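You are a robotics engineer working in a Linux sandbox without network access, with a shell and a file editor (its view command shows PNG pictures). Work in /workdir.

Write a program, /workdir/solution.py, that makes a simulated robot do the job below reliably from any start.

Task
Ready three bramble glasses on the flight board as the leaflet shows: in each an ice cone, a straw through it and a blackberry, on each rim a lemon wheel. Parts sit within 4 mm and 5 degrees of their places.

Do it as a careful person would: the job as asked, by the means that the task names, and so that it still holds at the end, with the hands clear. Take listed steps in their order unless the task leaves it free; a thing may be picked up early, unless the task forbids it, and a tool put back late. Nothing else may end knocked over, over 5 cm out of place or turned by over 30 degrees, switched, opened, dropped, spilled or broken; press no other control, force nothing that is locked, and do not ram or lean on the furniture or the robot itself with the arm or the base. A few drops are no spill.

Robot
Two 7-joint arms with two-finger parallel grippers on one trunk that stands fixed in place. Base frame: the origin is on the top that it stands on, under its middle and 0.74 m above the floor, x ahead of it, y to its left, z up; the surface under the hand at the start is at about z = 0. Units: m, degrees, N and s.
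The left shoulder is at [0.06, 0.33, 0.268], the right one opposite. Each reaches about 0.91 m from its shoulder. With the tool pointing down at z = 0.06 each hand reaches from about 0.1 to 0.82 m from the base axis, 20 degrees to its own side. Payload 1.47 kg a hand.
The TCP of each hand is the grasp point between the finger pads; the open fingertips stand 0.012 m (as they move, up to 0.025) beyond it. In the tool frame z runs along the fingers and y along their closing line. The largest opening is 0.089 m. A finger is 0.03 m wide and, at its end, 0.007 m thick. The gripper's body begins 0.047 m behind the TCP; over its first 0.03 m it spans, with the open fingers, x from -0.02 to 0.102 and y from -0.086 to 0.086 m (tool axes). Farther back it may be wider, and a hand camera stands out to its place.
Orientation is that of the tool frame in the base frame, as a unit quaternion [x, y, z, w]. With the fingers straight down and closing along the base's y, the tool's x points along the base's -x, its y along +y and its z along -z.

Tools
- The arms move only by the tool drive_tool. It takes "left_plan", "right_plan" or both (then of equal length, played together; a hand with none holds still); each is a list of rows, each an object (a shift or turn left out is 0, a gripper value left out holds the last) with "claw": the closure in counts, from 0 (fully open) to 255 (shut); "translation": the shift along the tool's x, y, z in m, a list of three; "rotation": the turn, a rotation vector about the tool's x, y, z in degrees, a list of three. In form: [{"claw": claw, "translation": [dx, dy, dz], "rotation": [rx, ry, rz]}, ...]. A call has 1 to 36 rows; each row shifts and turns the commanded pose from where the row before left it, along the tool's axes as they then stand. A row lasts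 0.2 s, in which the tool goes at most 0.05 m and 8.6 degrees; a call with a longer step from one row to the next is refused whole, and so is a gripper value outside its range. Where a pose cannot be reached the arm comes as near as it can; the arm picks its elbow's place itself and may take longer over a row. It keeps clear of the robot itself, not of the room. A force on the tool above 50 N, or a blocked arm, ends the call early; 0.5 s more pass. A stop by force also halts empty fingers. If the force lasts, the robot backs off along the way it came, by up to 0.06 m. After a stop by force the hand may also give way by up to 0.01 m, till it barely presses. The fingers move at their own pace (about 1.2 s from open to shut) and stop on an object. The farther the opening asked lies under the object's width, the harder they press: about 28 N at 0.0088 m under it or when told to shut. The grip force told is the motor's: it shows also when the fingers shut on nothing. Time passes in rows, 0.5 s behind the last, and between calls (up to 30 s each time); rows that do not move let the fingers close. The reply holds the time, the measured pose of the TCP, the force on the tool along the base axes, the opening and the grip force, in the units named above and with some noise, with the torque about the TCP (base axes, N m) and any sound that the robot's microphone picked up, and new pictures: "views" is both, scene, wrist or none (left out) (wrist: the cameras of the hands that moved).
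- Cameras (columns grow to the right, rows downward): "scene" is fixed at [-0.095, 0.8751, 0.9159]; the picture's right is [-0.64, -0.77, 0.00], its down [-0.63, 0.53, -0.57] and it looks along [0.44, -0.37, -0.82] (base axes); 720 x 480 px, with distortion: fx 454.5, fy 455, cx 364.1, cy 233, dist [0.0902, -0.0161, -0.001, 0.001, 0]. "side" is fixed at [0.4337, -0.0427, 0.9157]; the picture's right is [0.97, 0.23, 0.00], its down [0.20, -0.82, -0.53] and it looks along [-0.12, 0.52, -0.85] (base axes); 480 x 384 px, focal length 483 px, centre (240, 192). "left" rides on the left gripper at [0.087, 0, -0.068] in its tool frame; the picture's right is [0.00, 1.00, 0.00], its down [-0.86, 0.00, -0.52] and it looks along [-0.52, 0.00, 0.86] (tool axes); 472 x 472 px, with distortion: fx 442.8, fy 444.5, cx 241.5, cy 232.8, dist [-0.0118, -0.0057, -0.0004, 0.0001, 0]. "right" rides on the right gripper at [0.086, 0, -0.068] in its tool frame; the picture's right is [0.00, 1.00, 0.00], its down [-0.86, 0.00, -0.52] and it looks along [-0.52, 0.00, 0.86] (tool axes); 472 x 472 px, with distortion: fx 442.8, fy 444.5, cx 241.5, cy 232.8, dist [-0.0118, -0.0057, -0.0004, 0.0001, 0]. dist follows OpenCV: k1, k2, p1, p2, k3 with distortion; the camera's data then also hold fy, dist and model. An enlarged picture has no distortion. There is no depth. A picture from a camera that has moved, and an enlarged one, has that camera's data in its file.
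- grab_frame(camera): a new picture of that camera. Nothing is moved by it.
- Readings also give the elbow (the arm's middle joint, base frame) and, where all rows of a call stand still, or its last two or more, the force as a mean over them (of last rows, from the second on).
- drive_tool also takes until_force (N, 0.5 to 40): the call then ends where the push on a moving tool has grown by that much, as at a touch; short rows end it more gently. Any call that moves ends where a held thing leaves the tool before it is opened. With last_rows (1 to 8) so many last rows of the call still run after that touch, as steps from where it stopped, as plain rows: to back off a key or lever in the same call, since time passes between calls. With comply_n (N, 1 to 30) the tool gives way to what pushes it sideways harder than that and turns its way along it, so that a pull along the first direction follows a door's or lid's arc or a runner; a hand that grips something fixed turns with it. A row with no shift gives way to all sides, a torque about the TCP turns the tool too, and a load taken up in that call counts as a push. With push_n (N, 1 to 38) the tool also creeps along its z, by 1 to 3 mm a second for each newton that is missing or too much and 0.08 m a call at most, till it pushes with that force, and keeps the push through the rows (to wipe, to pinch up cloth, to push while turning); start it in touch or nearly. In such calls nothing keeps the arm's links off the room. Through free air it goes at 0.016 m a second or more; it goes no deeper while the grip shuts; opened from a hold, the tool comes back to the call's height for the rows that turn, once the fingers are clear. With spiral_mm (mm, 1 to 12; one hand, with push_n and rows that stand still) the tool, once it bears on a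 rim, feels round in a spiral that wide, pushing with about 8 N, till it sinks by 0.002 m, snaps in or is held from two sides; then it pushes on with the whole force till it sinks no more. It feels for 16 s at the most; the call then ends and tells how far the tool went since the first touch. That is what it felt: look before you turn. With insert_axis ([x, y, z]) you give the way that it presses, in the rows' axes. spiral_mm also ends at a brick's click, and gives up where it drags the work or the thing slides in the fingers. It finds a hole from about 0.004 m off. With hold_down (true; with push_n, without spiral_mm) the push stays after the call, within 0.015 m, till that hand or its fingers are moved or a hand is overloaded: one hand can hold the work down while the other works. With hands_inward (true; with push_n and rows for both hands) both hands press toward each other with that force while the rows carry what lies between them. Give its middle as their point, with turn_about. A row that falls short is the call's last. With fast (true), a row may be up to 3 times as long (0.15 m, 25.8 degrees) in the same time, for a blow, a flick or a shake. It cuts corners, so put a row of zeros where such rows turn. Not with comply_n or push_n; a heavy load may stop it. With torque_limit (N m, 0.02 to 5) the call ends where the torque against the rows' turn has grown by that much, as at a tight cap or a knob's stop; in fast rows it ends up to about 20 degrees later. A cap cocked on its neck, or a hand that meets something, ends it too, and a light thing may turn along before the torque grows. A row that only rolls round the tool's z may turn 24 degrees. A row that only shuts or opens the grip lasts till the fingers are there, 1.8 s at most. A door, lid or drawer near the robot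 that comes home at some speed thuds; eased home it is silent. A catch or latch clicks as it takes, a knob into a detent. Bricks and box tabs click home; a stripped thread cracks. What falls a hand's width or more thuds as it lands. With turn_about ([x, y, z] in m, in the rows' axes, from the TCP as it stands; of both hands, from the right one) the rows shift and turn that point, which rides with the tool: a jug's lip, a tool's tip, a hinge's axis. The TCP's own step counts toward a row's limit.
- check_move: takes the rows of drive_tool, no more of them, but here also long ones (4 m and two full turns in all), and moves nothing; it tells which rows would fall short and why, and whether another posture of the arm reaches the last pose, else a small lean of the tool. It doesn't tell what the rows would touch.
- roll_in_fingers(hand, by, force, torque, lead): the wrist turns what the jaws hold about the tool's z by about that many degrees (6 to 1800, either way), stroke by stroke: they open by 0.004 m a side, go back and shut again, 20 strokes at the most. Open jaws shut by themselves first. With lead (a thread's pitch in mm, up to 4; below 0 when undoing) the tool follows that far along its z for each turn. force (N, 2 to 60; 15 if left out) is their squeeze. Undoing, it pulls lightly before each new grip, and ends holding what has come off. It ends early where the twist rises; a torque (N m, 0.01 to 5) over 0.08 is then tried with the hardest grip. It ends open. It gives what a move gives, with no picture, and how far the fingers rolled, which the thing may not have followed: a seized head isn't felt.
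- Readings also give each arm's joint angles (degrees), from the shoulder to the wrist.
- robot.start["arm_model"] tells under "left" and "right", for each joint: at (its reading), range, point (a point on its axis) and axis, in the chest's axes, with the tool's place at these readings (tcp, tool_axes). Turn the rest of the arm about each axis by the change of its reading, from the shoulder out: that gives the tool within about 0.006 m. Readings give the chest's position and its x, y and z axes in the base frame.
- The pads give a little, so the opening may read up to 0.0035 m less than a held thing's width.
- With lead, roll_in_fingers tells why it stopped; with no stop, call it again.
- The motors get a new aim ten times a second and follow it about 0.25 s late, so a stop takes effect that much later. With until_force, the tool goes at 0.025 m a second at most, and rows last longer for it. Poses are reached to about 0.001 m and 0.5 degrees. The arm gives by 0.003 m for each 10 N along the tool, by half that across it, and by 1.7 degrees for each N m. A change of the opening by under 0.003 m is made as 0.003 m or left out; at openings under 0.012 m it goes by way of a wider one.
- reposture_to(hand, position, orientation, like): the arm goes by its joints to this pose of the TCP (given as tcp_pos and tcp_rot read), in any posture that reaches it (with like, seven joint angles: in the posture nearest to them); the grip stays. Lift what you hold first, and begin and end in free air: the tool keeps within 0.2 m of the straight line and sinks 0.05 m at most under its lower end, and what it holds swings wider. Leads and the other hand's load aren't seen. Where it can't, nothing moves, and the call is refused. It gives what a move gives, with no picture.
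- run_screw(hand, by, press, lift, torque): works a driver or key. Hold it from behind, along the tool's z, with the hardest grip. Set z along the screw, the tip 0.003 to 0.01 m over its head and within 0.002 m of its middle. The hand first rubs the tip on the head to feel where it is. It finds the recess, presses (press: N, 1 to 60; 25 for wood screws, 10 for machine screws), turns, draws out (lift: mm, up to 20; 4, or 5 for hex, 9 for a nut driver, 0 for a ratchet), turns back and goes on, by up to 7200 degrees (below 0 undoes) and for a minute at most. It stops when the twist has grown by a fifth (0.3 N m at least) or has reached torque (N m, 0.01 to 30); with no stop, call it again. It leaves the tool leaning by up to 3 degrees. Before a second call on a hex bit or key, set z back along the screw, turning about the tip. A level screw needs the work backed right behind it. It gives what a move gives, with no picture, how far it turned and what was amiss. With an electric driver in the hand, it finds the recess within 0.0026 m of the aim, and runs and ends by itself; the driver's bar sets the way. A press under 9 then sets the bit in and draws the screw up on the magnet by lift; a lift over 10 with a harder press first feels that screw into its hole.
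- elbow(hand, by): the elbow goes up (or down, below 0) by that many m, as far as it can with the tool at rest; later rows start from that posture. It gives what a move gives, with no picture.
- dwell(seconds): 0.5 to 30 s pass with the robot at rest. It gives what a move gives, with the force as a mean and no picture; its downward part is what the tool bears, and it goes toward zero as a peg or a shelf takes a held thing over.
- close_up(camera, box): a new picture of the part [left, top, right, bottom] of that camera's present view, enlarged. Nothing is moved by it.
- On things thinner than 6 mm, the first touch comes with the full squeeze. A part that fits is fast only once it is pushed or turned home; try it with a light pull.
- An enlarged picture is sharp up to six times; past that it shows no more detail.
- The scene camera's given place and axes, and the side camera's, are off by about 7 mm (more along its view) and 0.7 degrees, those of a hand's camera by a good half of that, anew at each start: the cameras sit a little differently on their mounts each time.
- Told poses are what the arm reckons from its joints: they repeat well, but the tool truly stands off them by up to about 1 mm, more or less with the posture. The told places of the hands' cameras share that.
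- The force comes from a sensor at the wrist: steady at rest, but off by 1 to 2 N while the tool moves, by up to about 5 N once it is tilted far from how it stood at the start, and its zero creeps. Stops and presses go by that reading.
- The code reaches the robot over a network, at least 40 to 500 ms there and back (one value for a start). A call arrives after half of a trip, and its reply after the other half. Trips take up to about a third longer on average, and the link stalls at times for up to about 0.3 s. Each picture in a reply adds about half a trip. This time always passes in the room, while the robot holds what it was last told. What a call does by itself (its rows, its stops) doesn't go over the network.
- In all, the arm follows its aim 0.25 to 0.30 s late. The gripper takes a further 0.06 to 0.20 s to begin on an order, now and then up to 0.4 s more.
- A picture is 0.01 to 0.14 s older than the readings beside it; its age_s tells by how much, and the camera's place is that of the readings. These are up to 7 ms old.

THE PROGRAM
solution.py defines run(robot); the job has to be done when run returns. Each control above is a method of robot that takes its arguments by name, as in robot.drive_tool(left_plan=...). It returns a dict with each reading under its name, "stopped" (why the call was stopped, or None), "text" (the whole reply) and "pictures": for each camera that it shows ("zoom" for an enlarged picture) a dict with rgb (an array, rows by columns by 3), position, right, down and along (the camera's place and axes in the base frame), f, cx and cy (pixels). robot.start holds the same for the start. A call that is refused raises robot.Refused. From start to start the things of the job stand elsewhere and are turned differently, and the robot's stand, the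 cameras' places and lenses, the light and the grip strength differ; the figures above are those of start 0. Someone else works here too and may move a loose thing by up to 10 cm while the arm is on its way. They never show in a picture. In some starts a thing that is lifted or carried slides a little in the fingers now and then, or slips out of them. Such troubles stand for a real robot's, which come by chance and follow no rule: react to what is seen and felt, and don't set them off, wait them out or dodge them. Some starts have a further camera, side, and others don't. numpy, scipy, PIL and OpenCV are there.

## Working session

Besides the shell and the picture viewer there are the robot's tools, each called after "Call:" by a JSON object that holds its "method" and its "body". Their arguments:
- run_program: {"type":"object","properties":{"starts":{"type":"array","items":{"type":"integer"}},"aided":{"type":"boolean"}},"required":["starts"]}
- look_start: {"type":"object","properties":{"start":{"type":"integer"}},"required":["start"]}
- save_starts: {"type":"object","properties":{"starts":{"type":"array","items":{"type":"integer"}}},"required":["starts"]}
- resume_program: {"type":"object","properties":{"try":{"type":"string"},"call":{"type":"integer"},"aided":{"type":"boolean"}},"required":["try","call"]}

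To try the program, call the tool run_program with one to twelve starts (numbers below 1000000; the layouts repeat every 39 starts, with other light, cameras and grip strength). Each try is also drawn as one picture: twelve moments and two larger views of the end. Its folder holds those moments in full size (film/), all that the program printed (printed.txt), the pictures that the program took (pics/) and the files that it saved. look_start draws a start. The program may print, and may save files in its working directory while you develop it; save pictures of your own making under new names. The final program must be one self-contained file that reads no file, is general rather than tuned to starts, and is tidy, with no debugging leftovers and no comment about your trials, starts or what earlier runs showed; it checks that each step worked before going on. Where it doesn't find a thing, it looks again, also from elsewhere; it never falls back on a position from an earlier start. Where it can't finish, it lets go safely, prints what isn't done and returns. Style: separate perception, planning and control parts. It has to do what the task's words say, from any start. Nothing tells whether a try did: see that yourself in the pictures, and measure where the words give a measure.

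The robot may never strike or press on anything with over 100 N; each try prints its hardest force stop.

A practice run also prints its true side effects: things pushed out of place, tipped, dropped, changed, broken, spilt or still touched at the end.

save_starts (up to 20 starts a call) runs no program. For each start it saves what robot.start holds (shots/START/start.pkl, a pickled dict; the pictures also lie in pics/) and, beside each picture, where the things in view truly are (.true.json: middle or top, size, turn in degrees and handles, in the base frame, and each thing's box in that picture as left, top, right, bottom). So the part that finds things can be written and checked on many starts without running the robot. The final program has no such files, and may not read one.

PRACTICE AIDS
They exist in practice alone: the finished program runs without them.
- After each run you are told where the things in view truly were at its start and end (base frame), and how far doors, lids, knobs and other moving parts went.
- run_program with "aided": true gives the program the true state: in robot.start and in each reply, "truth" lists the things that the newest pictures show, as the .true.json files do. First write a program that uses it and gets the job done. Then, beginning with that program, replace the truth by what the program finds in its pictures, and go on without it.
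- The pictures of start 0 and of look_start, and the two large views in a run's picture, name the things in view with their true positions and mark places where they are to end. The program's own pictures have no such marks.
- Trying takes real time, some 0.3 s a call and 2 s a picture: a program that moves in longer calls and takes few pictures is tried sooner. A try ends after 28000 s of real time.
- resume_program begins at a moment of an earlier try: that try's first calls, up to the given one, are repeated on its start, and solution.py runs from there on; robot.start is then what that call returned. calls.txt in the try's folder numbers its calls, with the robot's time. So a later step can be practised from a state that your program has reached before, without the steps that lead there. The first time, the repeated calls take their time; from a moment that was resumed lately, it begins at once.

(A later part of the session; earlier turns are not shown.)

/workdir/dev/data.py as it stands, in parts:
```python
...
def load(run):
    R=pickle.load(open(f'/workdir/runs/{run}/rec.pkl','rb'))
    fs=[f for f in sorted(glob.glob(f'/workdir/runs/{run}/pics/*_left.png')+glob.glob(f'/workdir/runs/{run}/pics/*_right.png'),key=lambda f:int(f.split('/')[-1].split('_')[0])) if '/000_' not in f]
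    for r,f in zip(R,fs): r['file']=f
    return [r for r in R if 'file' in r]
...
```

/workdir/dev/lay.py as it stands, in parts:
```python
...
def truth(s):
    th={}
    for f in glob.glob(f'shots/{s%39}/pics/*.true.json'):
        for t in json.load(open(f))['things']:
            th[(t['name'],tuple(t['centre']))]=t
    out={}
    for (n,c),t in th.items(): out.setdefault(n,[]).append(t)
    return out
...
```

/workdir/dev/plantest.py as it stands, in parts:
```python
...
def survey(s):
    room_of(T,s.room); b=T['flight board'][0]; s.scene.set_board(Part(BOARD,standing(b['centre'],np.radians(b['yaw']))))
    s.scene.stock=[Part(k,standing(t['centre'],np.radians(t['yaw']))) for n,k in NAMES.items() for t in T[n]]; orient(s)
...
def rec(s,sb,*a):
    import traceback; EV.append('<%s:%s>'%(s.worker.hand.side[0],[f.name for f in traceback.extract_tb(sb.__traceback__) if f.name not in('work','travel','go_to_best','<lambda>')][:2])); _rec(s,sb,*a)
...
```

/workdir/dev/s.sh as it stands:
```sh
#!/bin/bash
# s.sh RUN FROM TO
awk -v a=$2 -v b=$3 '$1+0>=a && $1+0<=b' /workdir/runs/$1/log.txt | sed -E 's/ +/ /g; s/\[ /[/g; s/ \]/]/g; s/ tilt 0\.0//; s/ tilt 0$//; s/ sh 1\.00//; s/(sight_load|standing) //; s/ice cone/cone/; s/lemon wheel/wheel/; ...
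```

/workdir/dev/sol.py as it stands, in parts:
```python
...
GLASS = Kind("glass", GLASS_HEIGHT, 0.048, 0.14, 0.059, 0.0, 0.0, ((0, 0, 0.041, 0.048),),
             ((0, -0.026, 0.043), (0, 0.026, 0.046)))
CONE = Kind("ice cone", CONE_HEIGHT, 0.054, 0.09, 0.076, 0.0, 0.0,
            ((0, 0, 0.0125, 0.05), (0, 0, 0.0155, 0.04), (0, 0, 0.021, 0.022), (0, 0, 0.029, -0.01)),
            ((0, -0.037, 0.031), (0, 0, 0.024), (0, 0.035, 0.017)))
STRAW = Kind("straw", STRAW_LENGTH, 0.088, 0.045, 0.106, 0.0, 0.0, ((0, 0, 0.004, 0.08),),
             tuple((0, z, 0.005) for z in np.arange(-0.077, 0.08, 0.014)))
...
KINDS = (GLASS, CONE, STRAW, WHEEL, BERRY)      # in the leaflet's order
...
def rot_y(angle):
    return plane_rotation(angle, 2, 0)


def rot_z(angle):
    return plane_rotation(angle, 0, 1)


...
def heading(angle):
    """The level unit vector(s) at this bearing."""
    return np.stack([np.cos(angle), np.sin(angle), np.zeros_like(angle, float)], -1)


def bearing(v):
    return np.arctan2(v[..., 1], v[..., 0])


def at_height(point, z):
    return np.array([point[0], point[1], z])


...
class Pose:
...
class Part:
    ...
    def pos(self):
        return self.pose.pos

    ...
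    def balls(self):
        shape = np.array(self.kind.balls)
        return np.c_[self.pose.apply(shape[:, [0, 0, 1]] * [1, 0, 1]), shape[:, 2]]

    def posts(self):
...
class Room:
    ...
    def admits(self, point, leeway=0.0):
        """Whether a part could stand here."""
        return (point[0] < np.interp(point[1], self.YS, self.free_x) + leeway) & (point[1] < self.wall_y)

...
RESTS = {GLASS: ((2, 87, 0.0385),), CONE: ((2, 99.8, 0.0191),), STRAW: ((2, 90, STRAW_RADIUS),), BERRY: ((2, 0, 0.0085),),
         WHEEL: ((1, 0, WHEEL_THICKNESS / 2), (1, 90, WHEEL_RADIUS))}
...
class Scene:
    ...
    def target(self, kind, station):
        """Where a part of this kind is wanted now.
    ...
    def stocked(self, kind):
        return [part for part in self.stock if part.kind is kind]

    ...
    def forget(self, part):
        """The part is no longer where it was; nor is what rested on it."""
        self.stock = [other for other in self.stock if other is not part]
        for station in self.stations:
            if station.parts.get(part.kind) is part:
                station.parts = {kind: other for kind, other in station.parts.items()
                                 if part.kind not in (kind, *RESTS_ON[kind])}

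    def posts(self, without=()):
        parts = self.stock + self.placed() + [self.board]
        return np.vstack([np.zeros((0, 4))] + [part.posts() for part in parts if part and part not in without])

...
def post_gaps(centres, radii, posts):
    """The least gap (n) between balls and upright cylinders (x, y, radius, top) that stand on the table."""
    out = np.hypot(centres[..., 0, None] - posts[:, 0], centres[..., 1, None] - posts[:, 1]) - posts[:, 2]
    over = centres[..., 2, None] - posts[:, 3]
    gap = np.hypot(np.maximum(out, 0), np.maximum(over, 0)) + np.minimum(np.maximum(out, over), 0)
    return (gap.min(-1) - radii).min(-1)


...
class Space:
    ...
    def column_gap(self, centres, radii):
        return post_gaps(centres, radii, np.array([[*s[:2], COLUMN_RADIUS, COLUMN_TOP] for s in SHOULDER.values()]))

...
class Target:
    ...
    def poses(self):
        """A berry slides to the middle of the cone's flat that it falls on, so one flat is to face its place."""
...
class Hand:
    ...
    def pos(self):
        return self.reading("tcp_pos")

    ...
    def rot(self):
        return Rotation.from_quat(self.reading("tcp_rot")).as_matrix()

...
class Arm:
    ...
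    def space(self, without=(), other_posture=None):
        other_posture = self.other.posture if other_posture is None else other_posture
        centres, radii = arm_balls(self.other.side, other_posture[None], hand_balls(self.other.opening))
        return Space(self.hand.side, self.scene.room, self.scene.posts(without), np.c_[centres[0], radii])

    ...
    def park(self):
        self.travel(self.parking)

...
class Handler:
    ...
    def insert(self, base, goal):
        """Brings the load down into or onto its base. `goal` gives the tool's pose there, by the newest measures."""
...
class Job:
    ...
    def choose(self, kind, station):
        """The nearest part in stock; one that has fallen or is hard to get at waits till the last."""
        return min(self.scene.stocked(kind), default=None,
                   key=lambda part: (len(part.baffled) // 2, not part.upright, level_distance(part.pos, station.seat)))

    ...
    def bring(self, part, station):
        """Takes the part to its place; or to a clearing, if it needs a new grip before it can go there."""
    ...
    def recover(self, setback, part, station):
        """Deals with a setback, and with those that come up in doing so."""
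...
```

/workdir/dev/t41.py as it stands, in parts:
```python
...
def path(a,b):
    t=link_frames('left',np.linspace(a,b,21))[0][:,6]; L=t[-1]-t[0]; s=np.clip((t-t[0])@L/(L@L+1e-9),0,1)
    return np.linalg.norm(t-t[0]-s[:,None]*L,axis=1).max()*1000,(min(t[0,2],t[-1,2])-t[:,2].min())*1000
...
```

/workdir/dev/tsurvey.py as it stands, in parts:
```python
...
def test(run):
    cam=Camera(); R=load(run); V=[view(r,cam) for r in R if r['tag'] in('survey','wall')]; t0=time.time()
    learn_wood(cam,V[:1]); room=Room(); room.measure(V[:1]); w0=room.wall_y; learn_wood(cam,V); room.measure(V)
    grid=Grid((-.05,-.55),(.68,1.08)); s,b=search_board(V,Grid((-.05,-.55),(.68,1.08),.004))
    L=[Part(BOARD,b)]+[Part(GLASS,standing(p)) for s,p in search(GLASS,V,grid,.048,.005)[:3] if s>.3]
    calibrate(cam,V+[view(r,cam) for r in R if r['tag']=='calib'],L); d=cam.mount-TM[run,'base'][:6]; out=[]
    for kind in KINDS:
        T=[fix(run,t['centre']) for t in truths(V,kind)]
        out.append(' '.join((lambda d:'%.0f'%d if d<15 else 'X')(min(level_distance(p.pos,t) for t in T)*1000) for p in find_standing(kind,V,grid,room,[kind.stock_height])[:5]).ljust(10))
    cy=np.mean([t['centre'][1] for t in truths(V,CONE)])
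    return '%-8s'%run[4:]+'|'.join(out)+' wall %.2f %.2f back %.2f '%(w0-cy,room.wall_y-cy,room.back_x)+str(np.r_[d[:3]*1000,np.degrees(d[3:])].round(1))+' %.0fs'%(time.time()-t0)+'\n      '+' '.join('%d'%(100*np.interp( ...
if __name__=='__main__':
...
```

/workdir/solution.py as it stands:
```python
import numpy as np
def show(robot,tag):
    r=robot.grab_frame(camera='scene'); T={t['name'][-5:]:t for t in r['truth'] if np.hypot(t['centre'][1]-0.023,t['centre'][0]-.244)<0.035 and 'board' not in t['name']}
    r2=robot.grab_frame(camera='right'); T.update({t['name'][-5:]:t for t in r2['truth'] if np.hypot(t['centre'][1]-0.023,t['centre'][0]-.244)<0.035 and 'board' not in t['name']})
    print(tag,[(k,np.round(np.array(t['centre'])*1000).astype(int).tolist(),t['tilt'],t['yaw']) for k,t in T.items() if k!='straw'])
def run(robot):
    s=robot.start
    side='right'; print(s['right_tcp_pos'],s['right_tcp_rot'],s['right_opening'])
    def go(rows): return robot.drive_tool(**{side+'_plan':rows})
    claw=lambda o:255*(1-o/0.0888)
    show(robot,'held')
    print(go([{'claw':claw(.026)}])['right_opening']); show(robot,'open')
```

```bash
cd /workdir && cat parts/25_fallen.py parts/24_find.py; cat dev/plantest.py
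```

```text
# ======================================================================================
# Perception: parts that have fallen
# ======================================================================================

def blurred(image, width):
    return np.where(np.isfinite(image), cv2.GaussianBlur(np.nan_to_num(image), (0, 0), width), np.nan)


def spots_in(image, width):
    """What is left of the image when all that is `width` pixels wide or more is taken away."""
    return image - cv2.morphologyEx(np.nan_to_num(image), cv2.MORPH_OPEN, np.ones((width, width), np.uint8))


def dark_spots(view, width, low, high):
    return ramp(spots_in(6 - view.channel("light"), width), low, high)


def flanks(half_widths, heights):
    """Points on both sides of a part's axis."""
    return np.array([[0, side * y, z] for y, z in np.broadcast(half_widths, heights) for side in (-1, 1)])


def attitudes(tilts, step, turn=rot_y):
    return np.array([rot_z(yaw) @ turn(tilt) for tilt in np.radians(tilts)
                     for yaw in np.linspace(0, 2 * np.pi, int(360 / step * max(np.sin(tilt), 0.5)), False)])


@dataclass(frozen=True)
class Clue:
    """How a fallen part shows: `image` is high at the points `on` and low at each set of points in `off`."""
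    kind: Kind
    image: callable
    on: np.ndarray
    off: tuple
    heights: tuple      # that its middle may have
    turns: np.ndarray   # that it may have


AXIS = np.linspace(-1, 1, 9)
CLUES = (
    Clue(GLASS, lambda view: blurred(dark_spots(view, 5, 0.02, 0.12), 3),
         np.vstack([flanks(0.035, 0.03 * AXIS - 0.015), circle(0.031, -0.04, 16)]),
         (np.vstack([flanks(0.048, 0.04 * AXIS), flanks(0.015, 0.012 + 0.015 * AXIS)]),), (0.039,), attitudes([87], 8)),
    Clue(CONE, lambda view: blurred(view.channel("pale"), 2), flanks(0.015 - 0.008 * AXIS, 0.046 * AXIS),
         (flanks(0.027 - 0.009 * AXIS, 0.055 * AXIS),), (0.02, 0.028, 0.036), attitudes([101], 8)),
    Clue(STRAW, lambda view: blurred(spots_in(view.channel("purple"), 17), 2), 0.078 * AXIS[:, None] * UP,
         (np.array([-0.09 * UP, 0.09 * UP]),), np.arange(0.003, 0.13, 0.004), attitudes(np.arange(90, 0, -5), 3)),
    Clue(WHEEL, lambda view: blurred(view.channel("yellow"), 2), on_wheel(0.018, 12), (on_wheel(0.028, 8),),
         np.arange(0.012, 0.045, 0.004), attitudes([0, 20, 40], 15, rot_x)),
    Clue(WHEEL, lambda view: blurred(ramp(view.channel("light") - np.nanmedian(view.channel("light")), -0.2, 0.5), 1.5),
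         np.vstack([on_wheel(0.017, 9, 0.003), on_wheel(0.009, 5, 0.003)]),
         (on_wheel(0.026, 12), [0, 0.003, -0.01] + 0.006 * AXIS[::2, None] * UP), (0.004, 0.009), attitudes([90], 10, rot_x)),
    Clue(BERRY, lambda view: blurred(dark_spots(view, 45, 0.3, 1.2), 1.5), circle(0.006, 0, 8), (circle(0.015, 0, 12),),
         np.arange(0.008, 0.036, 0.004), attitudes([0], 60)))

# How a part can rest on the bare table: which of its axes has what angle to the vertical, and its middle's height.
RESTS = {GLASS: ((2, 87, 0.0385),), CONE: ((2, 99.8, 0.0191),), STRAW: ((2, 90, STRAW_RADIUS),), BERRY: ((2, 0, 0.0085),),
         WHEEL: ((1, 0, WHEEL_THICKNESS / 2), (1, 90, WHEEL_RADIUS))}


def least_fallen_quality(part):
    return {GLASS: 0.22, CONE: 0.38, STRAW: 0.5, WHEEL: 0.48 if part.lying else 0.3, BERRY: 0.45}[part.kind]


def search_fallen(clue, views, cells):
    """The poses that suit the clue best, well apart from each other."""
    images = [clue.image(view) for view in views]

    def mean_at(points):
        values = [np.nan_to_num(sample(image, view.project(points)), nan=0.1) for view, image in zip(views, images)]
        return (np.min(values, 0) + np.mean(values, 0)).mean(-1) / 2

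    def score(turn):
        on, *off = (mean_at(middles[:, None] + points @ turn.T) for points in (clue.on, *clue.off))
        return on - np.max(off, 0) - (middles[:, 2] + (SOLIDS[clue.kind] @ turn[2]).min() < -0.004)

    layers = [np.c_[cells, np.full(len(cells), z)] for z in clue.heights]
    core = circle(np.abs(clue.on[:, :2]).max() / 2, 0, 4)
    middles = np.vstack([layer[mean_at(layer[:, None] + core) > 0.3 * (clue.kind is not GLASS) - 0.01] for layer in layers])
    middles = np.random.default_rng(0).permutation(middles)[:2000000 // len(clue.turns)]
    scores, found = np.array([score(turn) for turn in clue.turns]) if len(middles) else np.zeros(1), []
    while len(found) < 8 and scores.max() > 0.15:
        turn, middle = np.unravel_index(scores.argmax(), scores.shape)
        found.append(Pose(middles[middle], clue.turns[turn]))
        scores[:, np.linalg.norm(middles - middles[middle], axis=1) < APART[clue.kind]] = 0
    return found


def fit_fallen(part, views):
    """Fits a part that may lie or lean in any way. A rest on the bare table is preferred if it fits as well."""
    kind, pose = part.kind, part.pose
    for share in (1, 0.5):
        turn = share * {STRAW: 0.03, WHEEL: 0.15, BERRY: 0.5}.get(kind, 0.07)
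        swivels = [swivel(axis, turn) for axis in pose.rot.T[{WHEEL: [0, 2], BERRY: [2]}.get(kind, [0, 1])]]
        best = fit_outline(TRACES[kind], views, pose, on_table(0.002 * share) + [slide(UP, 0.003 * share)] + swivels, 5)
        pose = best.pose
    for index, angle, height in RESTS[kind]:
        axis = pose.rot[:, index]
        change = np.arccos(np.clip(axis[2], -1, 1)) - np.radians(angle if axis[2] > -0.7 else 180)
        if abs(change) < 0.4 and abs(pose.pos[2] - height) < 0.007:
            rest = Pose(at_height(pose.pos, height), matrix_of(change * unit(np.cross(axis, UP) + 1e-9)) @ pose.rot)
            fit = fit_standing(Part(kind, rest), views, 0.001)
            best = fit if fit.quality > 0.85 * best.quality else best
    return best


def find_fallen(kind, views, grid, room):
    """The parts of one kind that seem to lie or lean on the grid, the plainest first."""
    cells = grid.places(np.argwhere(np.ones(grid.shape)))
    fits = [fit_fallen(Part(kind, pose), views) for clue in CLUES if clue.kind is kind
            for pose in search_fallen(clue, views, cells[room.admits(cells.T, 0.02)])]
    return [Part(kind, fit.pose) for fit in sorted(fits, key=lambda fit: -fit.quality)
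            if fit.quality > 0.8 * least_fallen_quality(Part(kind, fit.pose)) and fit.shown > 0.5]


def with_slot(pose, views):
    """A wheel's pose, turned about its axis to where the pictures show the slot."""
    turns, contrast = rot_y(np.radians(np.arange(0.0, 360, 2))), 0
    for view in views:
        facing = unit(view.eye().pos - pose.pos) @ pose.rot[:, 1]
        strips = np.array([[[x, np.sign(facing) * WHEEL_THICKNESS / 2, -r] for r in np.linspace(0.003, 0.016, 10)]
                           for x in (-0.0045, -0.003, -0.0015, 0.0015, 0.003, 0.0045)])
        pixels = view.project(pose.apply(np.einsum("tij,srj->stri", turns, strips)))
        values = np.stack([sample(view.channel(name), pixels) for name in ("grey", "gold")], -1).reshape(3, 2, -1, 10, 2)
        left, middle, right = np.nan_to_num(values.mean(1))
        contrast += abs(facing) * np.minimum(*(np.linalg.norm(middle - side, axis=2).mean(1) for side in (left, right)))
    return Pose(pose.pos, pose.rot @ turns[np.argmax(contrast)])
# ======================================================================================
# Perception: the camera's errors, the room and the parts
# ======================================================================================

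def learn_wood(camera, views):
    """Sets the camera's idea of the wood to the commonest tint on the table before the robot."""
    grid = Grid((0.1, -0.3), (0.48, 0.48), 0.005)
    for reach in (0.3, 0.15, 0.1):
        tints = np.concatenate([np.stack([grid.warp(view, view.masked(tint), 0).ravel() for tint in view.tints()], 1)
                                for view in views])
        near = tints[np.linalg.norm(tints, axis=1) < reach]
        if len(near) > 200:
            camera.wood = camera.wood + np.median(near, 0)
    for view in views:
        view.channels.clear()


def calibrate(camera, views, landmarks, hiding):
    """Sets the camera's mount so that its pictures agree on parts that stand at known heights; corrects those too.

    `hiding` gives the parts that may stand before a landmark."""
    def moved(part, change):
        return Pose(part.pos + [*change[:2], 0], rot_z(change[2]) @ part.pose.rot)

    def residuals(x):
        out = [x[:3] / 0.005, x[3:6] / 0.008, x[6:] / 0.05]
        for part, found, change in zip(landmarks, matches, x[6:].reshape(-1, 3)):
            pose = moved(part, change)
            out += [((trace.view.project(pose.apply(trace.points), x[:6]) - pixels) * trace.normals).sum(1) * np.sqrt(trust)
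                    for trace, pixels, trust in found]
        return np.concatenate(out)

    for spread in (0.006, 0.003, 0.002):
        fits = [[fit_standing(part, [view.among(hiding(part))], spread) for view in views] for part in landmarks]
        matches = [[match for fit in row if fit.confirms(part.kind) and fit.shown > 0.4 for match in fit.matches]
                   for part, row in zip(landmarks, fits)]
        solved = least_squares(residuals, np.r_[camera.mount, np.zeros(3 * len(landmarks))], loss="soft_l1", x_scale=0.003)
        camera.mount = solved.x[:6]
        for part, change in zip(landmarks, solved.x[6:].reshape(-1, 3)):
            part.pose = moved(part, change)


class Room:
    """The free space over the table, as far as it was seen: between the side wall, the easels and the back wall."""
    EASEL_SLOPE, EASEL_TOP, CLUTTER_TOP, HOLDER_TOP = 0.57, 0.3, 0.19, 0.03
    PLAN = Grid((0.1, -1.0), (0.85, 1.3), 0.005)
    XS, YS = (low + 0.005 * np.arange(count) for low, count in zip(PLAN.low, PLAN.shape))

    def __init__(self):
        self.wall_y = 0.48
        self.back_x = 0.66
        self.free_x = np.full(len(self.YS), 0.47)   # for each y, how far ahead the table is free
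        self.clutter_y = 2.0                        # to the right of this, unknown things may stand
        self.bare = np.zeros(self.PLAN.shape)       # for each cell, how far round it the table is bare

    def measure(self, views):
        """Widens the free space to where the bare wood ends; small things that stand on the wood do not end it."""
        plans = np.array([self.PLAN.warp(view, view.channel("wood"), 0) for view in views])
        bare = ndimage.binary_opening(np.nan_to_num(plans).max(0) > 0.5, np.ones((3, 3)))
        self.wall_y = self.YS[bare[self.XS < 0.45].mean(0) > 0.3].max(initial=self.wall_y)
        self.back_x = self.XS[bare.sum(1) > 10].max(initial=self.back_x + 0.02) - 0.02
        ahead = self.XS > 0.4
        blocked = cv2.morphologyEx(np.uint8(~bare), cv2.MORPH_OPEN, np.ones((25, 25), np.uint8))[ahead]
        seen = np.isfinite(plans).any(0)[ahead]
        ends = blocked.argmax(0)
        known = seen[ends, np.arange(len(ends))] & blocked.any(0)
        self.free_x = np.where(known, self.XS[ahead][ends], np.maximum(self.XS[ahead][ends], self.free_x))
        self.free_x[self.YS > self.wall_y - 0.02] = self.back_x
        wood = np.nansum(plans, 0) / (np.isfinite(plans).sum(0) + 0.01)
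        self.bare = self.PLAN.cell * ndimage.distance_transform_edt(ndimage.median_filter(wood, 7) > 0.62)

    def clearings(self):
        """Places with bare table all round."""
        places = self.PLAN.places(np.argwhere(self.bare[::4, ::4] > 0.045) * 4)
        return places[self.admits(places.T, -0.05) & (places[:, 1] > self.clutter_y)]

    def admits(self, point, leeway=0.0):
        """Whether a part could stand here."""
        return (point[0] < np.interp(point[1], self.YS, self.free_x) + leeway) & (point[1] < self.wall_y)

    def gap(self, centres, radii):
        """The least gap (n) between balls (n, k, 3) and the room. Only thin parts may come down to the table."""
        x, y, z = centres[..., 0], centres[..., 1], centres[..., 2]
        row, column = (np.clip(np.round((value - cells[0]) / self.PLAN.cell).astype(int), 0, len(cells) - 1)
                       for value, cells in ((x, self.XS), (y, self.YS)))
        free_x = ndimage.minimum_filter1d(self.free_x, 13)[column]
        easel = np.maximum((free_x + self.EASEL_SLOPE * z - x) / np.hypot(1, self.EASEL_SLOPE), z - self.EASEL_TOP)
        clutter = np.maximum(y - self.clutter_y, z - self.CLUTTER_TOP)
        floor = z - np.where(radii < 0.02, -0.03, np.where(self.bare[row, column] > radii, 0.003, self.HOLDER_TOP))
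        gap = np.min([self.wall_y - y, self.back_x - x, easel, clutter, floor], 0)
        return (gap - radii).min(-1)


def find_standing(kind, views, grid, room):
    """The standing parts of one kind that the views show on the grid, the likeliest first.

    Stock is laid out in rows, so a part with a neighbour at the holder's pitch is likelier than one without."""
    found = []
    for score, place in search(kind, views, grid, kind.stock_height, 0.002):
        showing = [view for view in views if view.shows(place + kind.height / 2 * UP)]
        yaws = np.arange(0, np.pi, 0.4) if kind in (WHEEL, BERRY) else [0.0]
        fit = max((fit_standing(Part(kind, standing(place, yaw)), showing, 0.003) for yaw in yaws),
                  key=lambda fit: fit.quality)
        if room.admits(place) and fit.quality > 0.6 * LEAST_QUALITY[kind]:
            found.append((np.sqrt(score) * fit.quality ** 2, Part(kind, fit.pose)))

    def merit(entry):
        in_row = any(abs(level_distance(entry[1].pos, other.pos) - kind.pitch) < 0.003 and worth > entry[0] / 3
                     for worth, other in found)
        return entry[0] * (1 + 2 * in_row)

    parts = []
    for _, part in sorted(found, key=merit, reverse=True):
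        if all(level_distance(part.pos, other.pos) > APART[kind] for other in parts):
            parts.append(part)
    return parts


def on_bare_table(part, views):
    """Whether there is wood all round the part's foot, and no tray."""
    ring = at_height(part.pos, 0) + circle(np.abs(SOLIDS[part.kind][:, 0]).max() + 0.004, 0, 24)
    wood = np.concatenate([sample(view.channel("wood"), view.project(ring))[~view.among([part]).hides(ring)] for view in views])
    return np.mean(wood > 0.5) > 0.7 * np.mean(np.isfinite(wood))


def find_loose(kind, views, grid, room):
    """The standing parts of one kind that the views confirm, in their holders or on the bare table."""
    parts = []
    for part in find_standing(kind, views, grid, room) if views else []:
        if kind in (CONE, BERRY) and on_bare_table(part, views):
            part.pose = standing(at_height(part.pos, kind.height / 2), part.pose.yaw)
        fit = fit_standing(part, views, 0.001)
        if fit.confirms(kind):
            parts.append(Part(kind, fit.pose))
    return parts


def plain_in_all(part, views):
    """Whether there are two views or more, and each of them alone shows the part."""
    return len(views) > 1 and all(fit_standing(part, [view], 0.0003).confirms(part.kind) for view in views)


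def flat_of(turns, widths, lean):
    """The turn at which the jaws would lie on two flats of a cone, from its widths between them at other turns.

    Leaning fingers touch it a little to the side of their closing line."""
    trials, aside = np.linspace(-0.5, 0.5, 61) * CONE_FLAT, np.arctan(CONE_TAPER * np.tan(lean))
    shape = sum(np.cos(CONE_FLAT / 2 - np.abs(wrap(turns - trials[:, None] + s, CONE_FLAT))) for s in (aside, -aside)) / 2
    return trials[(widths - np.mean(widths) * shape).std(1).argmin()]


import sys,time,os; os.chdir('/workdir'); sys.path.insert(0,'dev')
import sol; from sol import *; from lay import truth; import pickle
NAMES={'serving glass':GLASS,'ice cone':CONE,'purple straw':STRAW,'lemon wheel':WHEEL,'garnish blackberry':BERRY}
rng=np.random.default_rng(int(os.environ.get('SEED',0)))
def room_of(T,r):
    cy=np.mean([t['centre'][1] for t in T['ice cone']]); r.wall_y=cy+.71
    fx=max(max(t['centre'][0] for t in T['lemon wheel']),max(t['centre'][0] for t in T['garnish blackberry']))+.05
    r.back_x=fx+.17; r.free_x[:]=r.back_x; r.free_x[(r.YS>cy+.04)&(r.YS<cy+.48)]=fx; r.free_x[r.YS<cy-.2]=fx
    X,Y=np.meshgrid(r.XS,r.YS,indexing='ij'); ok=(X<np.interp(Y,r.YS,r.free_x))&(Y<r.wall_y)
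    for n,rad in (('ice cone',.05),('purple straw',.035),('lemon wheel',.04),('garnish blackberry',.04),('serving glass',.04)):
        for t in T[n]: ok&=np.hypot(X-t['centre'][0],Y-t['centre'][1])>rad
    b=T['flight board'][0]; a=np.radians(b['yaw']); u,v=X-b['centre'][0],Y-b['centre'][1]
    ok&=(np.abs(u*np.cos(a)+v*np.sin(a))>.165)|(np.abs(v*np.cos(a)-u*np.sin(a))>.055); r.bare=.005*ndimage.distance_transform_edt(ok)
    r.clutter_y=min(t['centre'][1] for t in T['purple straw'])-.06
class FH(Hand):
    def __init__(s,rig,side): s.side=side; s.camera=Camera(); s.q=np.radians(rig.reply[side+'_joint angles']); s.o=FULL_OPENING
    pos=property(lambda s:link_frames(s.side,s.q)[0][6]); rot=property(lambda s:link_frames(s.side,s.q)[1][6]); posture=property(lambda s:s.q); opening=property(lambda s:s.o)
    def reposture(s,q): s.q=q
    def can_reach(s,p): return True
    def move(s,pos,rot=None,speed=0):
        s.q=follow(s.side,s.q[None],pos[None],(s.rot if rot is None else rot)[None],4)[-1,0]
        if joint_margin(s.q)<0: EV.append('LIMIT')
    def settle_finely(s,p,r,d): s.move(p,r)
    def feel_toward(s,p,*a): s.move(p); return False
    def set_opening(s,o): s.o=o; return o
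    def view(s): return V(s.pose)
class V:
    def __init__(s,t): s.tool=t
    def among(s,p): return s
FH.squeeze=property(lambda s:0); sol.Hand=FH
Handler.sight=lambda *a:True; Handler.learn_skew=lambda *a:None
def sl(s,v):
    s.held=Pose(s.held.pos+rng.normal(0,.0004,3),s.held.rot); s.load.pose=v.tool@s.held
Handler.sight_load=sl
def close(s,g): s.hand.o=np.mean(g.holds); return True
Handler.close=close
def lower(s,t): s.hand.move(t.pos,t.rot); EV.append('%s%d'%(s.hand.side[0],round(np.degrees(np.arcsin(-t.rot[2,0]))))); return True
Handler.lower=lower
sol.fit_gripped=lambda p,v:Fit(p.pose,1,1,[]); sol.flat_of=lambda t,w,l:(EV.append('f30') if l>.3 else 0,rng.uniform(-.26,.26))[1]
def inspect(s,st,kinds):
    side=s.scene.yaw+kinds[-1].bearing; sides=(side-1.1,side+1.1) if kinds[-1].offset else (None,None)
    n=len(s.look_twice(at_height(st.seat,.11),.22,(.45,.3,.6),sides))
    if n<2: EV.append('VIEWS%d'%n)
    return []
Scout.inspect=inspect
def orient(s):
    n=len(s.look_round_board()); s.oriented=True
    if n<4: EV.append('orient%d'%n)
Scout.orient=orient
def survey(s):
    room_of(T,s.room); b=T['flight board'][0]; s.scene.set_board(Part(BOARD,standing(b['centre'],np.radians(b['yaw']))))
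    s.scene.stock=[Part(k,standing(t['centre'],np.radians(t['yaw']))) for n,k in NAMES.items() for t in T[n]]; orient(s)
Scout.survey=survey
Job.true_cone=lambda s,st:s.worker.handler.shift_cone(st,.001*heading(rng.uniform(0,6.3)))
def lbd(s,st):
    try: s.worker.handler.shift_cone(st,.001*heading(s.scene.yaw+BERRY.bearing+np.pi+CONE_FLAT))
    except NoWay: EV.append('TWOFLATS'); s.worker.handler.shift_cone(st,.002*heading(s.scene.yaw+BERRY.bearing+np.pi+2*CONE_FLAT))
Job.let_berry_down=lbd; Scout.examine=lambda *a:True
Scout.take_stock=lambda *a,**k:None
_rec=Job.recover
def rec(s,sb,*a):
    import traceback; EV.append('<%s:%s>'%(s.worker.hand.side[0],[f.name for f in traceback.extract_tb(sb.__traceback__) if f.name not in('work','travel','go_to_best','<lambda>')][:2])); _rec(s,sb,*a)
Job.recover=rec
_next=Job.next_step; LAST=[None]
def nxt(s):
    r=_next(s)
    if r and r[0] is not LAST[0]: EV.append('|'); LAST[0]=r[0]
    return r
Job.next_step=nxt
_sd=Handler.set_down
def sd(s,sp): EV.append('SETDOWN'); _sd(s,sp)
Handler.set_down=sd
class R:
    Refused=KeyError
for s in map(int,sys.argv[1:] if __name__=='__main__' else []):
    T=truth(s); R.start=pickle.load(open(f'shots/{s}/start.pkl','rb')); EV=[]; t0=time.time()
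    try: j=Job(R); j.run(); j.withdraw(); EV+=j.undone()
    except Exception as e: import traceback; EV.append('CRASH '+traceback.format_exc()[-300:])
    print(s,' '.join(EV).replace("'",''),'%ds'%(time.time()-t0),flush=True)
```

```bash
cd /workdir && dev/s.sh 069_start32 147 260 | grep -v OFFP | head -50; python3 -c "
import sys; sys.path.insert(0,'dev')
from lay import truth
T=truth(32)
for n,v in T.items(): print(n,[(t['centre'],t['yaw']) for t in v])
"
```

```text
 150 v49 inspect flight board q 0.42 sh 0.40 moved [-0.8 0.2 0.] ERR [-0.1 1.6 0.] tilt 0 yaw -0
 150 v49 inspect freely glass q 0.60 moved [-0.9 -0. -1.6] ERR [-0.3 0.4 -0.5]
 150 MISFIT glass [-0.4 0.6 -0.5] 0 
 150 == glass -1 t=252
 150 eff left 1.5
 157 v50 approach glass q 0.64 moved [-0.7 0.6 0.] ERR [0.3 0.5 0.]
 161 v51 approach glass q 0.41 moved [0.1 -0.5 0.] ERR [0.4 0. 0.]
 165 feel False [-1. 0.5 -0.1] [0.4 0.2 -0.6] lean -0
 166 closed 80.5 mm 27.4 N lean -0
 167 v52 take gripped glass q 0.55 sh 0.23 moved [-0.5 0.5 0.] ERR [-0.1 0.6 0.]
 168 DROPPED drive_tool stopped in row 7 (left hand): the held t [384.4 410.7 194.3]
 168 SETBACK in move Dropped a part has slipped out of the fingers
 168 SETBACK in take Dropped a part has slipped out of the fingers
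 168 SETBACK in bring Dropped a part has slipped out of the fingers
 180 v56 examine fallen glass q 0.26 UNC moved [0.8 1. 0.] tilt 87.0 ERR [-0.8 -0.3 -0.5] tilt 87
 180 EXAMINED True [280.2 380.7 38.5] tilt 87 lying
 180 stock glass [[280.0, 381.0, 38.0]]
 180 TRUE glass ['[182 160 59] 0', '[169 51 59] 0', '[384 410 48] 0', '[281 381 39] 87']
 180 eff left inf
 180 eff right inf
 180 SETBACK in bring NoWay the arm finds no way there
 182 eff left inf
 182 eff right inf
 182 SETBACK in bring NoWay the arm finds no way there
 184 eff left inf
 184 eff right inf
 184 SETBACK in bring NoWay the arm finds no way there
 186 eff left inf
 186 eff right inf
 186 SETBACK in bring NoWay the arm finds no way there
 188 eff left inf
 188 eff right inf
 188 SETBACK in bring NoWay the arm finds no way there
 190 eff left inf
 190 eff right inf
 190 SETBACK in bring NoWay the arm finds no way there
 192 eff left inf
 192 eff right inf
 192 SETBACK in bring NoWay the arm finds no way there
 194 eff left inf
 194 eff right inf
 194 SETBACK in bring NoWay the arm finds no way there
 196 eff left inf
 196 eff right inf
 196 SETBACK in bring NoWay the arm finds no way there
 198 eff left inf
 198 eff right inf
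 198 SETBACK in bring NoWay the arm finds no way there
 200 == cone 1 t=324
 200 eff left 1.2
flight board [([0.169, 0.049, 0.009], -96.0)]
serving glass [([0.227, 0.325, 0.048], -107.0), ([0.389, 0.261, 0.048], 68.0), ([0.384, 0.41, 0.048], -46.0)]
ice cone [([0.291, -0.222, 0.054], -86.0), ([0.381, -0.215, 0.054], -16.0), ([0.471, -0.209, 0.054], 54.0)]
purple straw [([0.402, -0.348, 0.088], -74.0), ([0.445, -0.336, 0.088], -74.0), ([0.489, -0.323, 0.088], -74.0)]
garnish blackberry [([0.444, -0.007, 0.013], -6.0), ([0.448, -0.053, 0.013], 3.0), ([0.451, -0.099, 0.013], 12.0)]
lemon wheel [([0.43, 0.159, 0.032], 9.0), ([0.437, 0.114, 0.032], 9.0), ([0.444, 0.07, 0.032], 9.0)]
```

View /workdir/runs/069_start32/film.png

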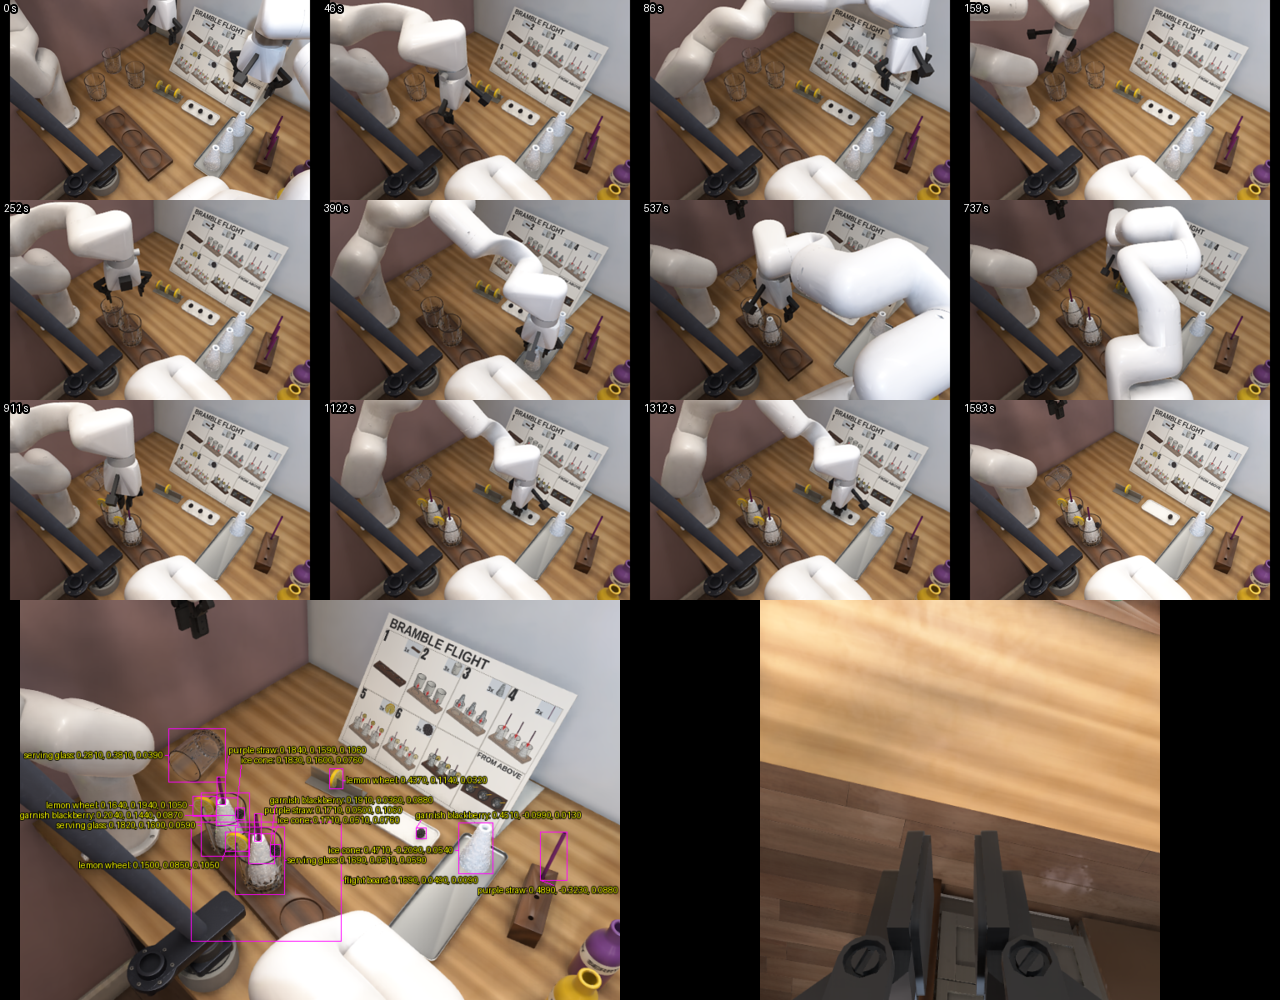

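```bash
cd /workdir && python3 dev/build.py dev/debug.py >/dev/null; python3 dev/build.py; cat dev/build.py; cat > dev/lytest.py <<'E'
import sys; sys.argv,args=sys.argv[:1],sys.argv[1:]
from plantest import *
import plantest as P
def setup(s):
    P.T=truth(s); R.start=pickle.load(open(f'shots/{s}/start.pkl','rb')); P.EV=[]
    j=Job(R); j.idle.arm.park(); j.worker.scout.survey(); return j
def place(j,kind,n):
    for st in j.scene.stations[:n]:
        p=j.choose(kind,st); j.scene.forget(p); p.pose=j.scene.target(kind,st).poses()[0]; p.checked=True; st.parts[kind]=p
def trial(s,kind,seed,pose=None,n=None):
    g=np.random.default_rng(seed); j=setup(s); sc=j.scene
    for k in KINDS[:KINDS.index(kind)]: place(j,k,3)
    n=g.integers(3) if n is None else n
    place(j,kind,n); st=sc.stations[n]; p=j.choose(kind,st)
    _,ang,h=RESTS[kind][0]; o=p.pos
    for _ in range(200):
        c=pose or Pose(at_height(o+g.uniform(.04,.16)*heading(g.uniform(0,6.3)),h),rot_z(g.uniform(0,6.3))@rot_y(np.radians(ang)))
        b=Part(kind,c).balls(); b[:,3]*=.85
        if pose or (post_gaps(b[None,:,:3],b[:,3],sc.posts([p]))[0]>0 and (b[:,1]+b[:,3]).max()<sc.room.wall_y and sc.room.admits(c.pos,-.04) and j.worker.arm.space().column_gap(b[None,:,:3],b[:,3])[0]>0): break
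    p.pose=c; start=c
    for q in sc.stocked(kind):
        if q is not p: q.baffled=['x']*40
    t0=time.time()
    for i in range(6):
        try: j.bring(p,st)
        except Setback as e: j.recover(e,p,st)
        if kind in st.parts: break
    print(s,seed,kind.name,np.round(start.pos[:2],2),'mouth %.0f'%np.degrees(bearing(start.rot[:,2])),'wall %.2f'%sc.room.wall_y,'OK' if kind in st.parts else 'FAIL',' '.join(P.EV).replace("'",''),'%ds'%(time.time()-t0),flush=True)
    return kind in st.parts
if __name__=='__main__':
    kind={'g':GLASS,'c':CONE,'s':STRAW}[args[0]]
    r=[trial(s%39,kind,s) for s in range(int(args[1]),int(args[2]))]
    print(sum(r),'of',len(r))
E
python3 - <<'E'
import pickle,numpy as np
R=pickle.load(open('/workdir/runs/069_start32/rec.pkl','rb'))
f=R[56]['fits'][-1]; print(f[3][0],f[3][1][:,2])
E
cd dev; (timeout 500 python3 lytest.py g 0 20 > /tmp/g.txt 2>&1 &  timeout 500 python3 lytest.py c 0 20 > /tmp/c.txt 2>&1; wait); cut -c1-170 /tmp/g.txt /tmp/c.txt
```

```text
import glob,sys
src=''.join(open(f).read() for f in sorted(glob.glob('/workdir/parts/*.py')))
open('/workdir/dev/sol.py','w').write(src)
extra=''.join('\n'+open(f).read() for f in sys.argv[1:])
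open('/workdir/solution.py','w').write(src.rstrip('\n')+'\n'+extra)
[0.2802162  0.38067522 0.0385    ] [-0.96219347 -0.26729135  0.05233596]
0 0 glass [0.53 0.8 ] mouth 6 wall 1.01 FAIL <l:[trial, bring]> <l:[trial, bring]> <l:[trial, bring]> <l:[trial, bring]> <l:[trial, bring]> <l:[trial, bring]> 0s
1 1 glass [0.16 0.73] mouth -61 wall 0.84 OK SETDOWN l-15 1s
2 2 glass [0.58 0.28] mouth 33 wall 0.49 FAIL <l:[trial, bring]> <l:[trial, bring]> <l:[trial, bring]> <l:[trial, bring]> <l:[trial, bring]> <l:[trial, bring]> 0s
3 3 glass [0.44 0.43] mouth -150 wall 0.68 FAIL <l:[trial, bring]> <l:[trial, bring]> <l:[trial, bring]> <l:[trial, bring]> <l:[trial, bring]> <l:[trial, bring]> 0s
4 4 glass [0.49 0.86] mouth 29 wall 0.95 FAIL <l:[trial, bring]> <l:[trial, bring]> <l:[trial, bring]> <l:[trial, bring]> <l:[trial, bring]> <l:[trial, bring]> 0s
5 5 glass [0.29 0.42] mouth 103 wall 0.48 FAIL <l:[trial, bring]> <l:[trial, bring]> <l:[trial, bring]> <l:[trial, bring]> <l:[trial, bring]> <l:[trial, bring]> 0s
6 6 glass [0.39 0.75] mouth 44 wall 1.04 FAIL <l:[trial, bring]> <l:[trial, bring]> <l:[trial, bring]> <l:[trial, bring]> <l:[trial, bring]> <l:[trial, bring]> 0s
7 7 glass [0.36 0.93] mouth 92 wall 1.04 FAIL <l:[trial, bring]> <l:[trial, bring]> <l:[trial, bring]> <l:[trial, bring]> <l:[trial, bring]> <l:[trial, bring]> 0s
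8 8 glass [0.42 0.46] mouth 158 wall 0.53 FAIL <l:[trial, bring]> <l:[trial, bring]> <l:[trial, bring]> <l:[trial, bring]> <l:[trial, bring]> <l:[trial, bring]> 0s
9 9 glass [0.32 0.28] mouth -79 wall 0.49 OK SETDOWN l0 2s
10 10 glass [0.46 0.34] mouth 54 wall 0.49 OK SETDOWN l-30 3s
11 11 glass [0.54 0.27] mouth -136 wall 0.50 FAIL <l:[trial, bring]> <l:[trial, bring]> <l:[trial, bring]> <l:[trial, bring]> <l:[trial, bring]> <l:[trial, bring]> 0s
12 12 glass [0.25 0.46] mouth -118 wall 0.53 OK SETDOWN r-15 2s
13 13 glass [0.44 0.28] mouth 94 wall 0.50 OK SETDOWN l0 2s
14 14 glass [0.14 0.21] mouth -9 wall 0.47 OK SETDOWN l0 3s
15 15 glass [0.39 0.49] mouth 16 wall 0.54 FAIL <l:[trial, bring]> <l:[trial, bring]> <l:[trial, bring]> <l:[trial, bring]> <l:[trial, bring]> <l:[trial, bring]> 0s
16 16 glass [0.22 0.51] mouth 126 wall 0.58 FAIL <l:[trial, bring]> <l:[trial, bring]> <l:[trial, bring]> <l:[trial, bring]> <l:[trial, bring]> <l:[trial, bring]> 0s
17 17 glass [0.45 0.88] mouth 133 wall 1.00 FAIL <l:[trial, bring]> <l:[trial, bring]> <l:[trial, bring]> <l:[trial, bring]> <l:[trial, bring]> <l:[trial, bring]> 0s
18 18 glass [0.07 0.59] mouth -127 wall 0.74 FAIL <l:[trial, bring]> <l:[trial, bring]> <l:[trial, bring]> <l:[trial, bring]> <l:[trial, bring]> <l:[trial, bring]> 0s
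19 19 glass [0.26 0.84] mouth -78 wall 1.05 OK SETDOWN l0 1s
7 of 20
0 0 ice cone [0.53 0.32] mouth 6 wall 1.01 FAIL <l:[trial, bring]> <l:[trial, bring]> <l:[trial, bring]> <l:[trial, bring]> <l:[trial, bring]> <l:[trial, bring]> 0s
1 1 ice cone [0.25 0.17] mouth -61 wall 0.84 OK SETDOWN l0 2s
2 2 ice cone [ 0.26 -0.28] mouth 33 wall 0.49 OK SETDOWN l0 2s
3 3 ice cone [ 0.46 -0.09] mouth -150 wall 0.68 FAIL <l:[trial, bring]> <l:[trial, bring]> <l:[trial, bring]> <l:[trial, bring]> <l:[trial, bring]> <l:[trial, bring]> 0s
4 4 ice cone [0.51 0.22] mouth 29 wall 0.95 FAIL <l:[trial, bring]> <l:[trial, bring]> <l:[trial, bring]> <l:[trial, bring]> <l:[trial, bring]> <l:[trial, bring]> 0s
5 5 ice cone [ 0.34 -0.25] mouth 103 wall 0.48 FAIL <l:[trial, bring]> <l:[trial, bring]> <l:[trial, bring]> <l:[trial, bring]> <l:[trial, bring]> <l:[trial, bring]> 0s
6 6 ice cone [0.27 0.39] mouth 135 wall 1.04 OK SETDOWN l0 2s
7 7 ice cone [0.4  0.18] mouth 81 wall 1.04 OK SETDOWN l0 2s
8 8 ice cone [ 0.37 -0.04] mouth -75 wall 0.53 OK SETDOWN l0 2s
9 9 ice cone [ 0.33 -0.27] mouth -79 wall 0.49 FAIL <l:[trial, bring]> <l:[trial, bring]> <l:[trial, bring]> <l:[trial, bring]> <l:[trial, bring]> <l:[trial, bring]> 0s
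10 10 ice cone [ 0.48 -0.28] mouth 54 wall 0.49 FAIL <l:[trial, bring]> <l:[trial, bring]> <l:[trial, bring]> <l:[trial, bring]> <l:[trial, bring]> <l:[trial, bring]> 0s
11 11 ice cone [ 0.2  -0.27] mouth 10 wall 0.50 FAIL <l:[trial, bring]> <l:[trial, bring]> <l:[trial, bring]> <l:[trial, bring]> <l:[trial, bring]> <l:[trial, bring]> 0s
12 12 ice cone [ 0.42 -0.03] mouth 65 wall 0.53 OK SETDOWN l0 2s
13 13 ice cone [ 0.43 -0.22] mouth -138 wall 0.50 FAIL <l:[trial, bring]> <l:[trial, bring]> <l:[trial, bring]> <l:[trial, bring]> <l:[trial, bring]> <l:[trial, bring]> 0
14 14 ice cone [ 0.25 -0.31] mouth -50 wall 0.47 FAIL <l:[trial, bring]> <l:[trial, bring]> <l:[trial, bring]> <l:[trial, bring]> <l:[trial, bring]> <l:[trial, bring]> 0s
15 15 ice cone [ 0.11 -0.06] mouth 16 wall 0.54 FAIL <l:[trial, bring]> <l:[trial, bring]> <l:[trial, bring]> <l:[trial, bring]> <l:[trial, bring]> <l:[trial, bring]> 0s
16 16 ice cone [ 0.38 -0.12] mouth -44 wall 0.58 FAIL <l:[trial, bring]> <l:[trial, bring]> <l:[trial, bring]> <l:[trial, bring]> <l:[trial, bring]> <l:[trial, bring]> 0s
17 17 ice cone [0.41 0.27] mouth 133 wall 1.00 OK SETDOWN l0 2s
18 18 ice cone [ 0.28 -0.02] mouth -127 wall 0.74 FAIL <l:[trial, bring]> <l:[trial, bring]> <l:[trial, bring]> <l:[trial, bring]> <l:[trial, bring]> <l:[trial, bring]> 0
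19 19 ice cone [0.3  0.26] mouth -78 wall 1.05 FAIL <l:[trial, bring]> <l:[trial, bring]> <l:[trial, bring]> <l:[trial, bring]> <l:[trial, bring]> <l:[trial, bring]> 0s
7 of 20
```

```bash
cd /workdir && for r in runs/0[3-7]*; do [ -f $r/log.txt ] && python3 - $r <<'P'
import sys,re
r=sys.argv[1]; L=open(r+'/log.txt').read().split('\n'); cur=''
for i,l in enumerate(L):
    if ' == ' in l: cur=l[5:].strip()
    if 'DROPPED' in l and not any('DROP test' in x for x in L[max(0,i-3):i]):
        nxt=[x[5:].strip() for x in L[i:i+80] if 'TRUE' in x][:1]
        where=[re.sub(r'.*SETBACK in (\w+).*',r'\1',x) for x in L[i+1:i+5] if 'SETBACK' in x][:3]
        print(r[5:],l[:5],cur[3:18],re.sub(r'.*(row \d+).*(\[.*\])',r'\1 \2',l),where,(nxt or [''])[0][5:120])
P
done
```

```text
040_start9  128  glass 0 t=199 row 5 [374.6 326.5 153.6] ['move', 'take'] glass ['[176 129  59] 0', '[375 328  48] 0', '[511 439  48] 0', '[375 329  48] 0']
040_start9  589  straw 0 t=642 row 4 [218.1  20.2 175.2] ['feel_toward', 'put'] straw ['[175 129 106] 0', '[211  13 104] 11', '[ 488 -355   88] 0']
049_start26  183  glass -1 t=217 row 6 [468.6 408.5 176. ] ['move', 'take'] glass ['[468 408  48] 0', '[208  94  59] 0', '[156 192  59] 0', '[469 408  48] 0', '[471 409  48] 0']
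049_start26  412  ice cone -1 t=4 row 5 [ 470.3 -200.4  174. ] ['move', 'take'] ice cone ['[155 191  76] 0', '[205  94  76] 0', '[ 471 -202   54] 0', '[ 473 -201   54] 0']
049_start4  236  ice cone -1 t=2 row 6 [228.4 240.2 192.4] ['move', 'take'] ice cone ['[226 240  54] 0', '[316 235  54] 0', '[406 231  54] 0', '[231 239  54] 0']
050_start17  345  ice cone 1 t=44 row 7 [462.9 292.7 215.7] ['move', 'take'] ice cone ['[112 503  76] 0', '[213 548  76] 0', '[464 294  54] 0', '[463 294  54] 0', '[481 281  54] 0']
054_start0  362  drop ice cone 1 row 6 [279.3 296.5 304.5] [] 
061_start61  174  glass -1 t=215 row 7 [340.7 408.4 192.2] ['move', 'take', 'bring'] glass ['[132 195  59] 0', '[169  89  59] 0', '[341 408  48] 0', '[340 409  48] 0', '[342 406  48] 0']
061_start73   80  glass -1 t=103 row 5 [177.1  23.7 158. ] ['move', 'take', 'bring'] glass ['[171  21  48] 0', '[333 319  48] 0', '[296 459  48] 0']
061_start73  301  ice cone -1 t=3 row 7 [ 145.9 -174.1  215.8] ['move', 'take', 'bring'] ice cone ['[ 144 -174   54] 0', '[ 234 -170   54] 0', '[ 323 -164   54] 0', '[ 144 -173   54] 0', '[ 156 -182   54]
064_start2  104   row 1 [ 458.8 -111.7   33.6] [] 
064_start7   89   row 1 [337.5 531.9  33.9] [] 
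066_start18  364  ice cone 0 t=43 row 6 [243.8  18.6 197.2] ['move', 'take', 'bring'] ice cone ['[247  18  54] 0', '[331  28  54] 0', '[421  39  54] 0']
066_start19   82  glass 0 t=124 row 6 [265.2 776.6 171.4] ['move', 'take', 'bring'] glass ['[278 917  48] 0', '[271 777  48] 0', '[460 876  48] 0']
068_start27  151  glass 0 t=228 row 5 [410.8 785.5 161.9] ['move', 'take', 'bring'] glass ['[188 451  59] 0', '[411 786  48] 0', '[232 943  48] 0', '[410 786  48] 0']
068_start27  498  ice cone 1 t=65 row 5 [435.1 289.5 179.2] ['move', 'take', 'bring'] ice cone ['[190 448  76] 0', '[249 542  76] 0', '[435 290  54] 0', '[436 289  54] 0', '[437 287  54] 0']
068_start28  527  ice cone -1 t=7 row 5 [ 438.8 -231.9  183.2] ['move', 'take', 'bring'] ice cone ['[156 121  76] 0', '[215  26  76] 0', '[ 440 -232   54] 0', '[ 440 -241   54] 0']
069_start32  168  glass -1 t=252 row 7 [384.4 410.7 194.3] ['move', 'take', 'bring'] glass ['[182 160  59] 0', '[169  51  59] 0', '[384 410  48] 0', '[281 381  39] 87']
```

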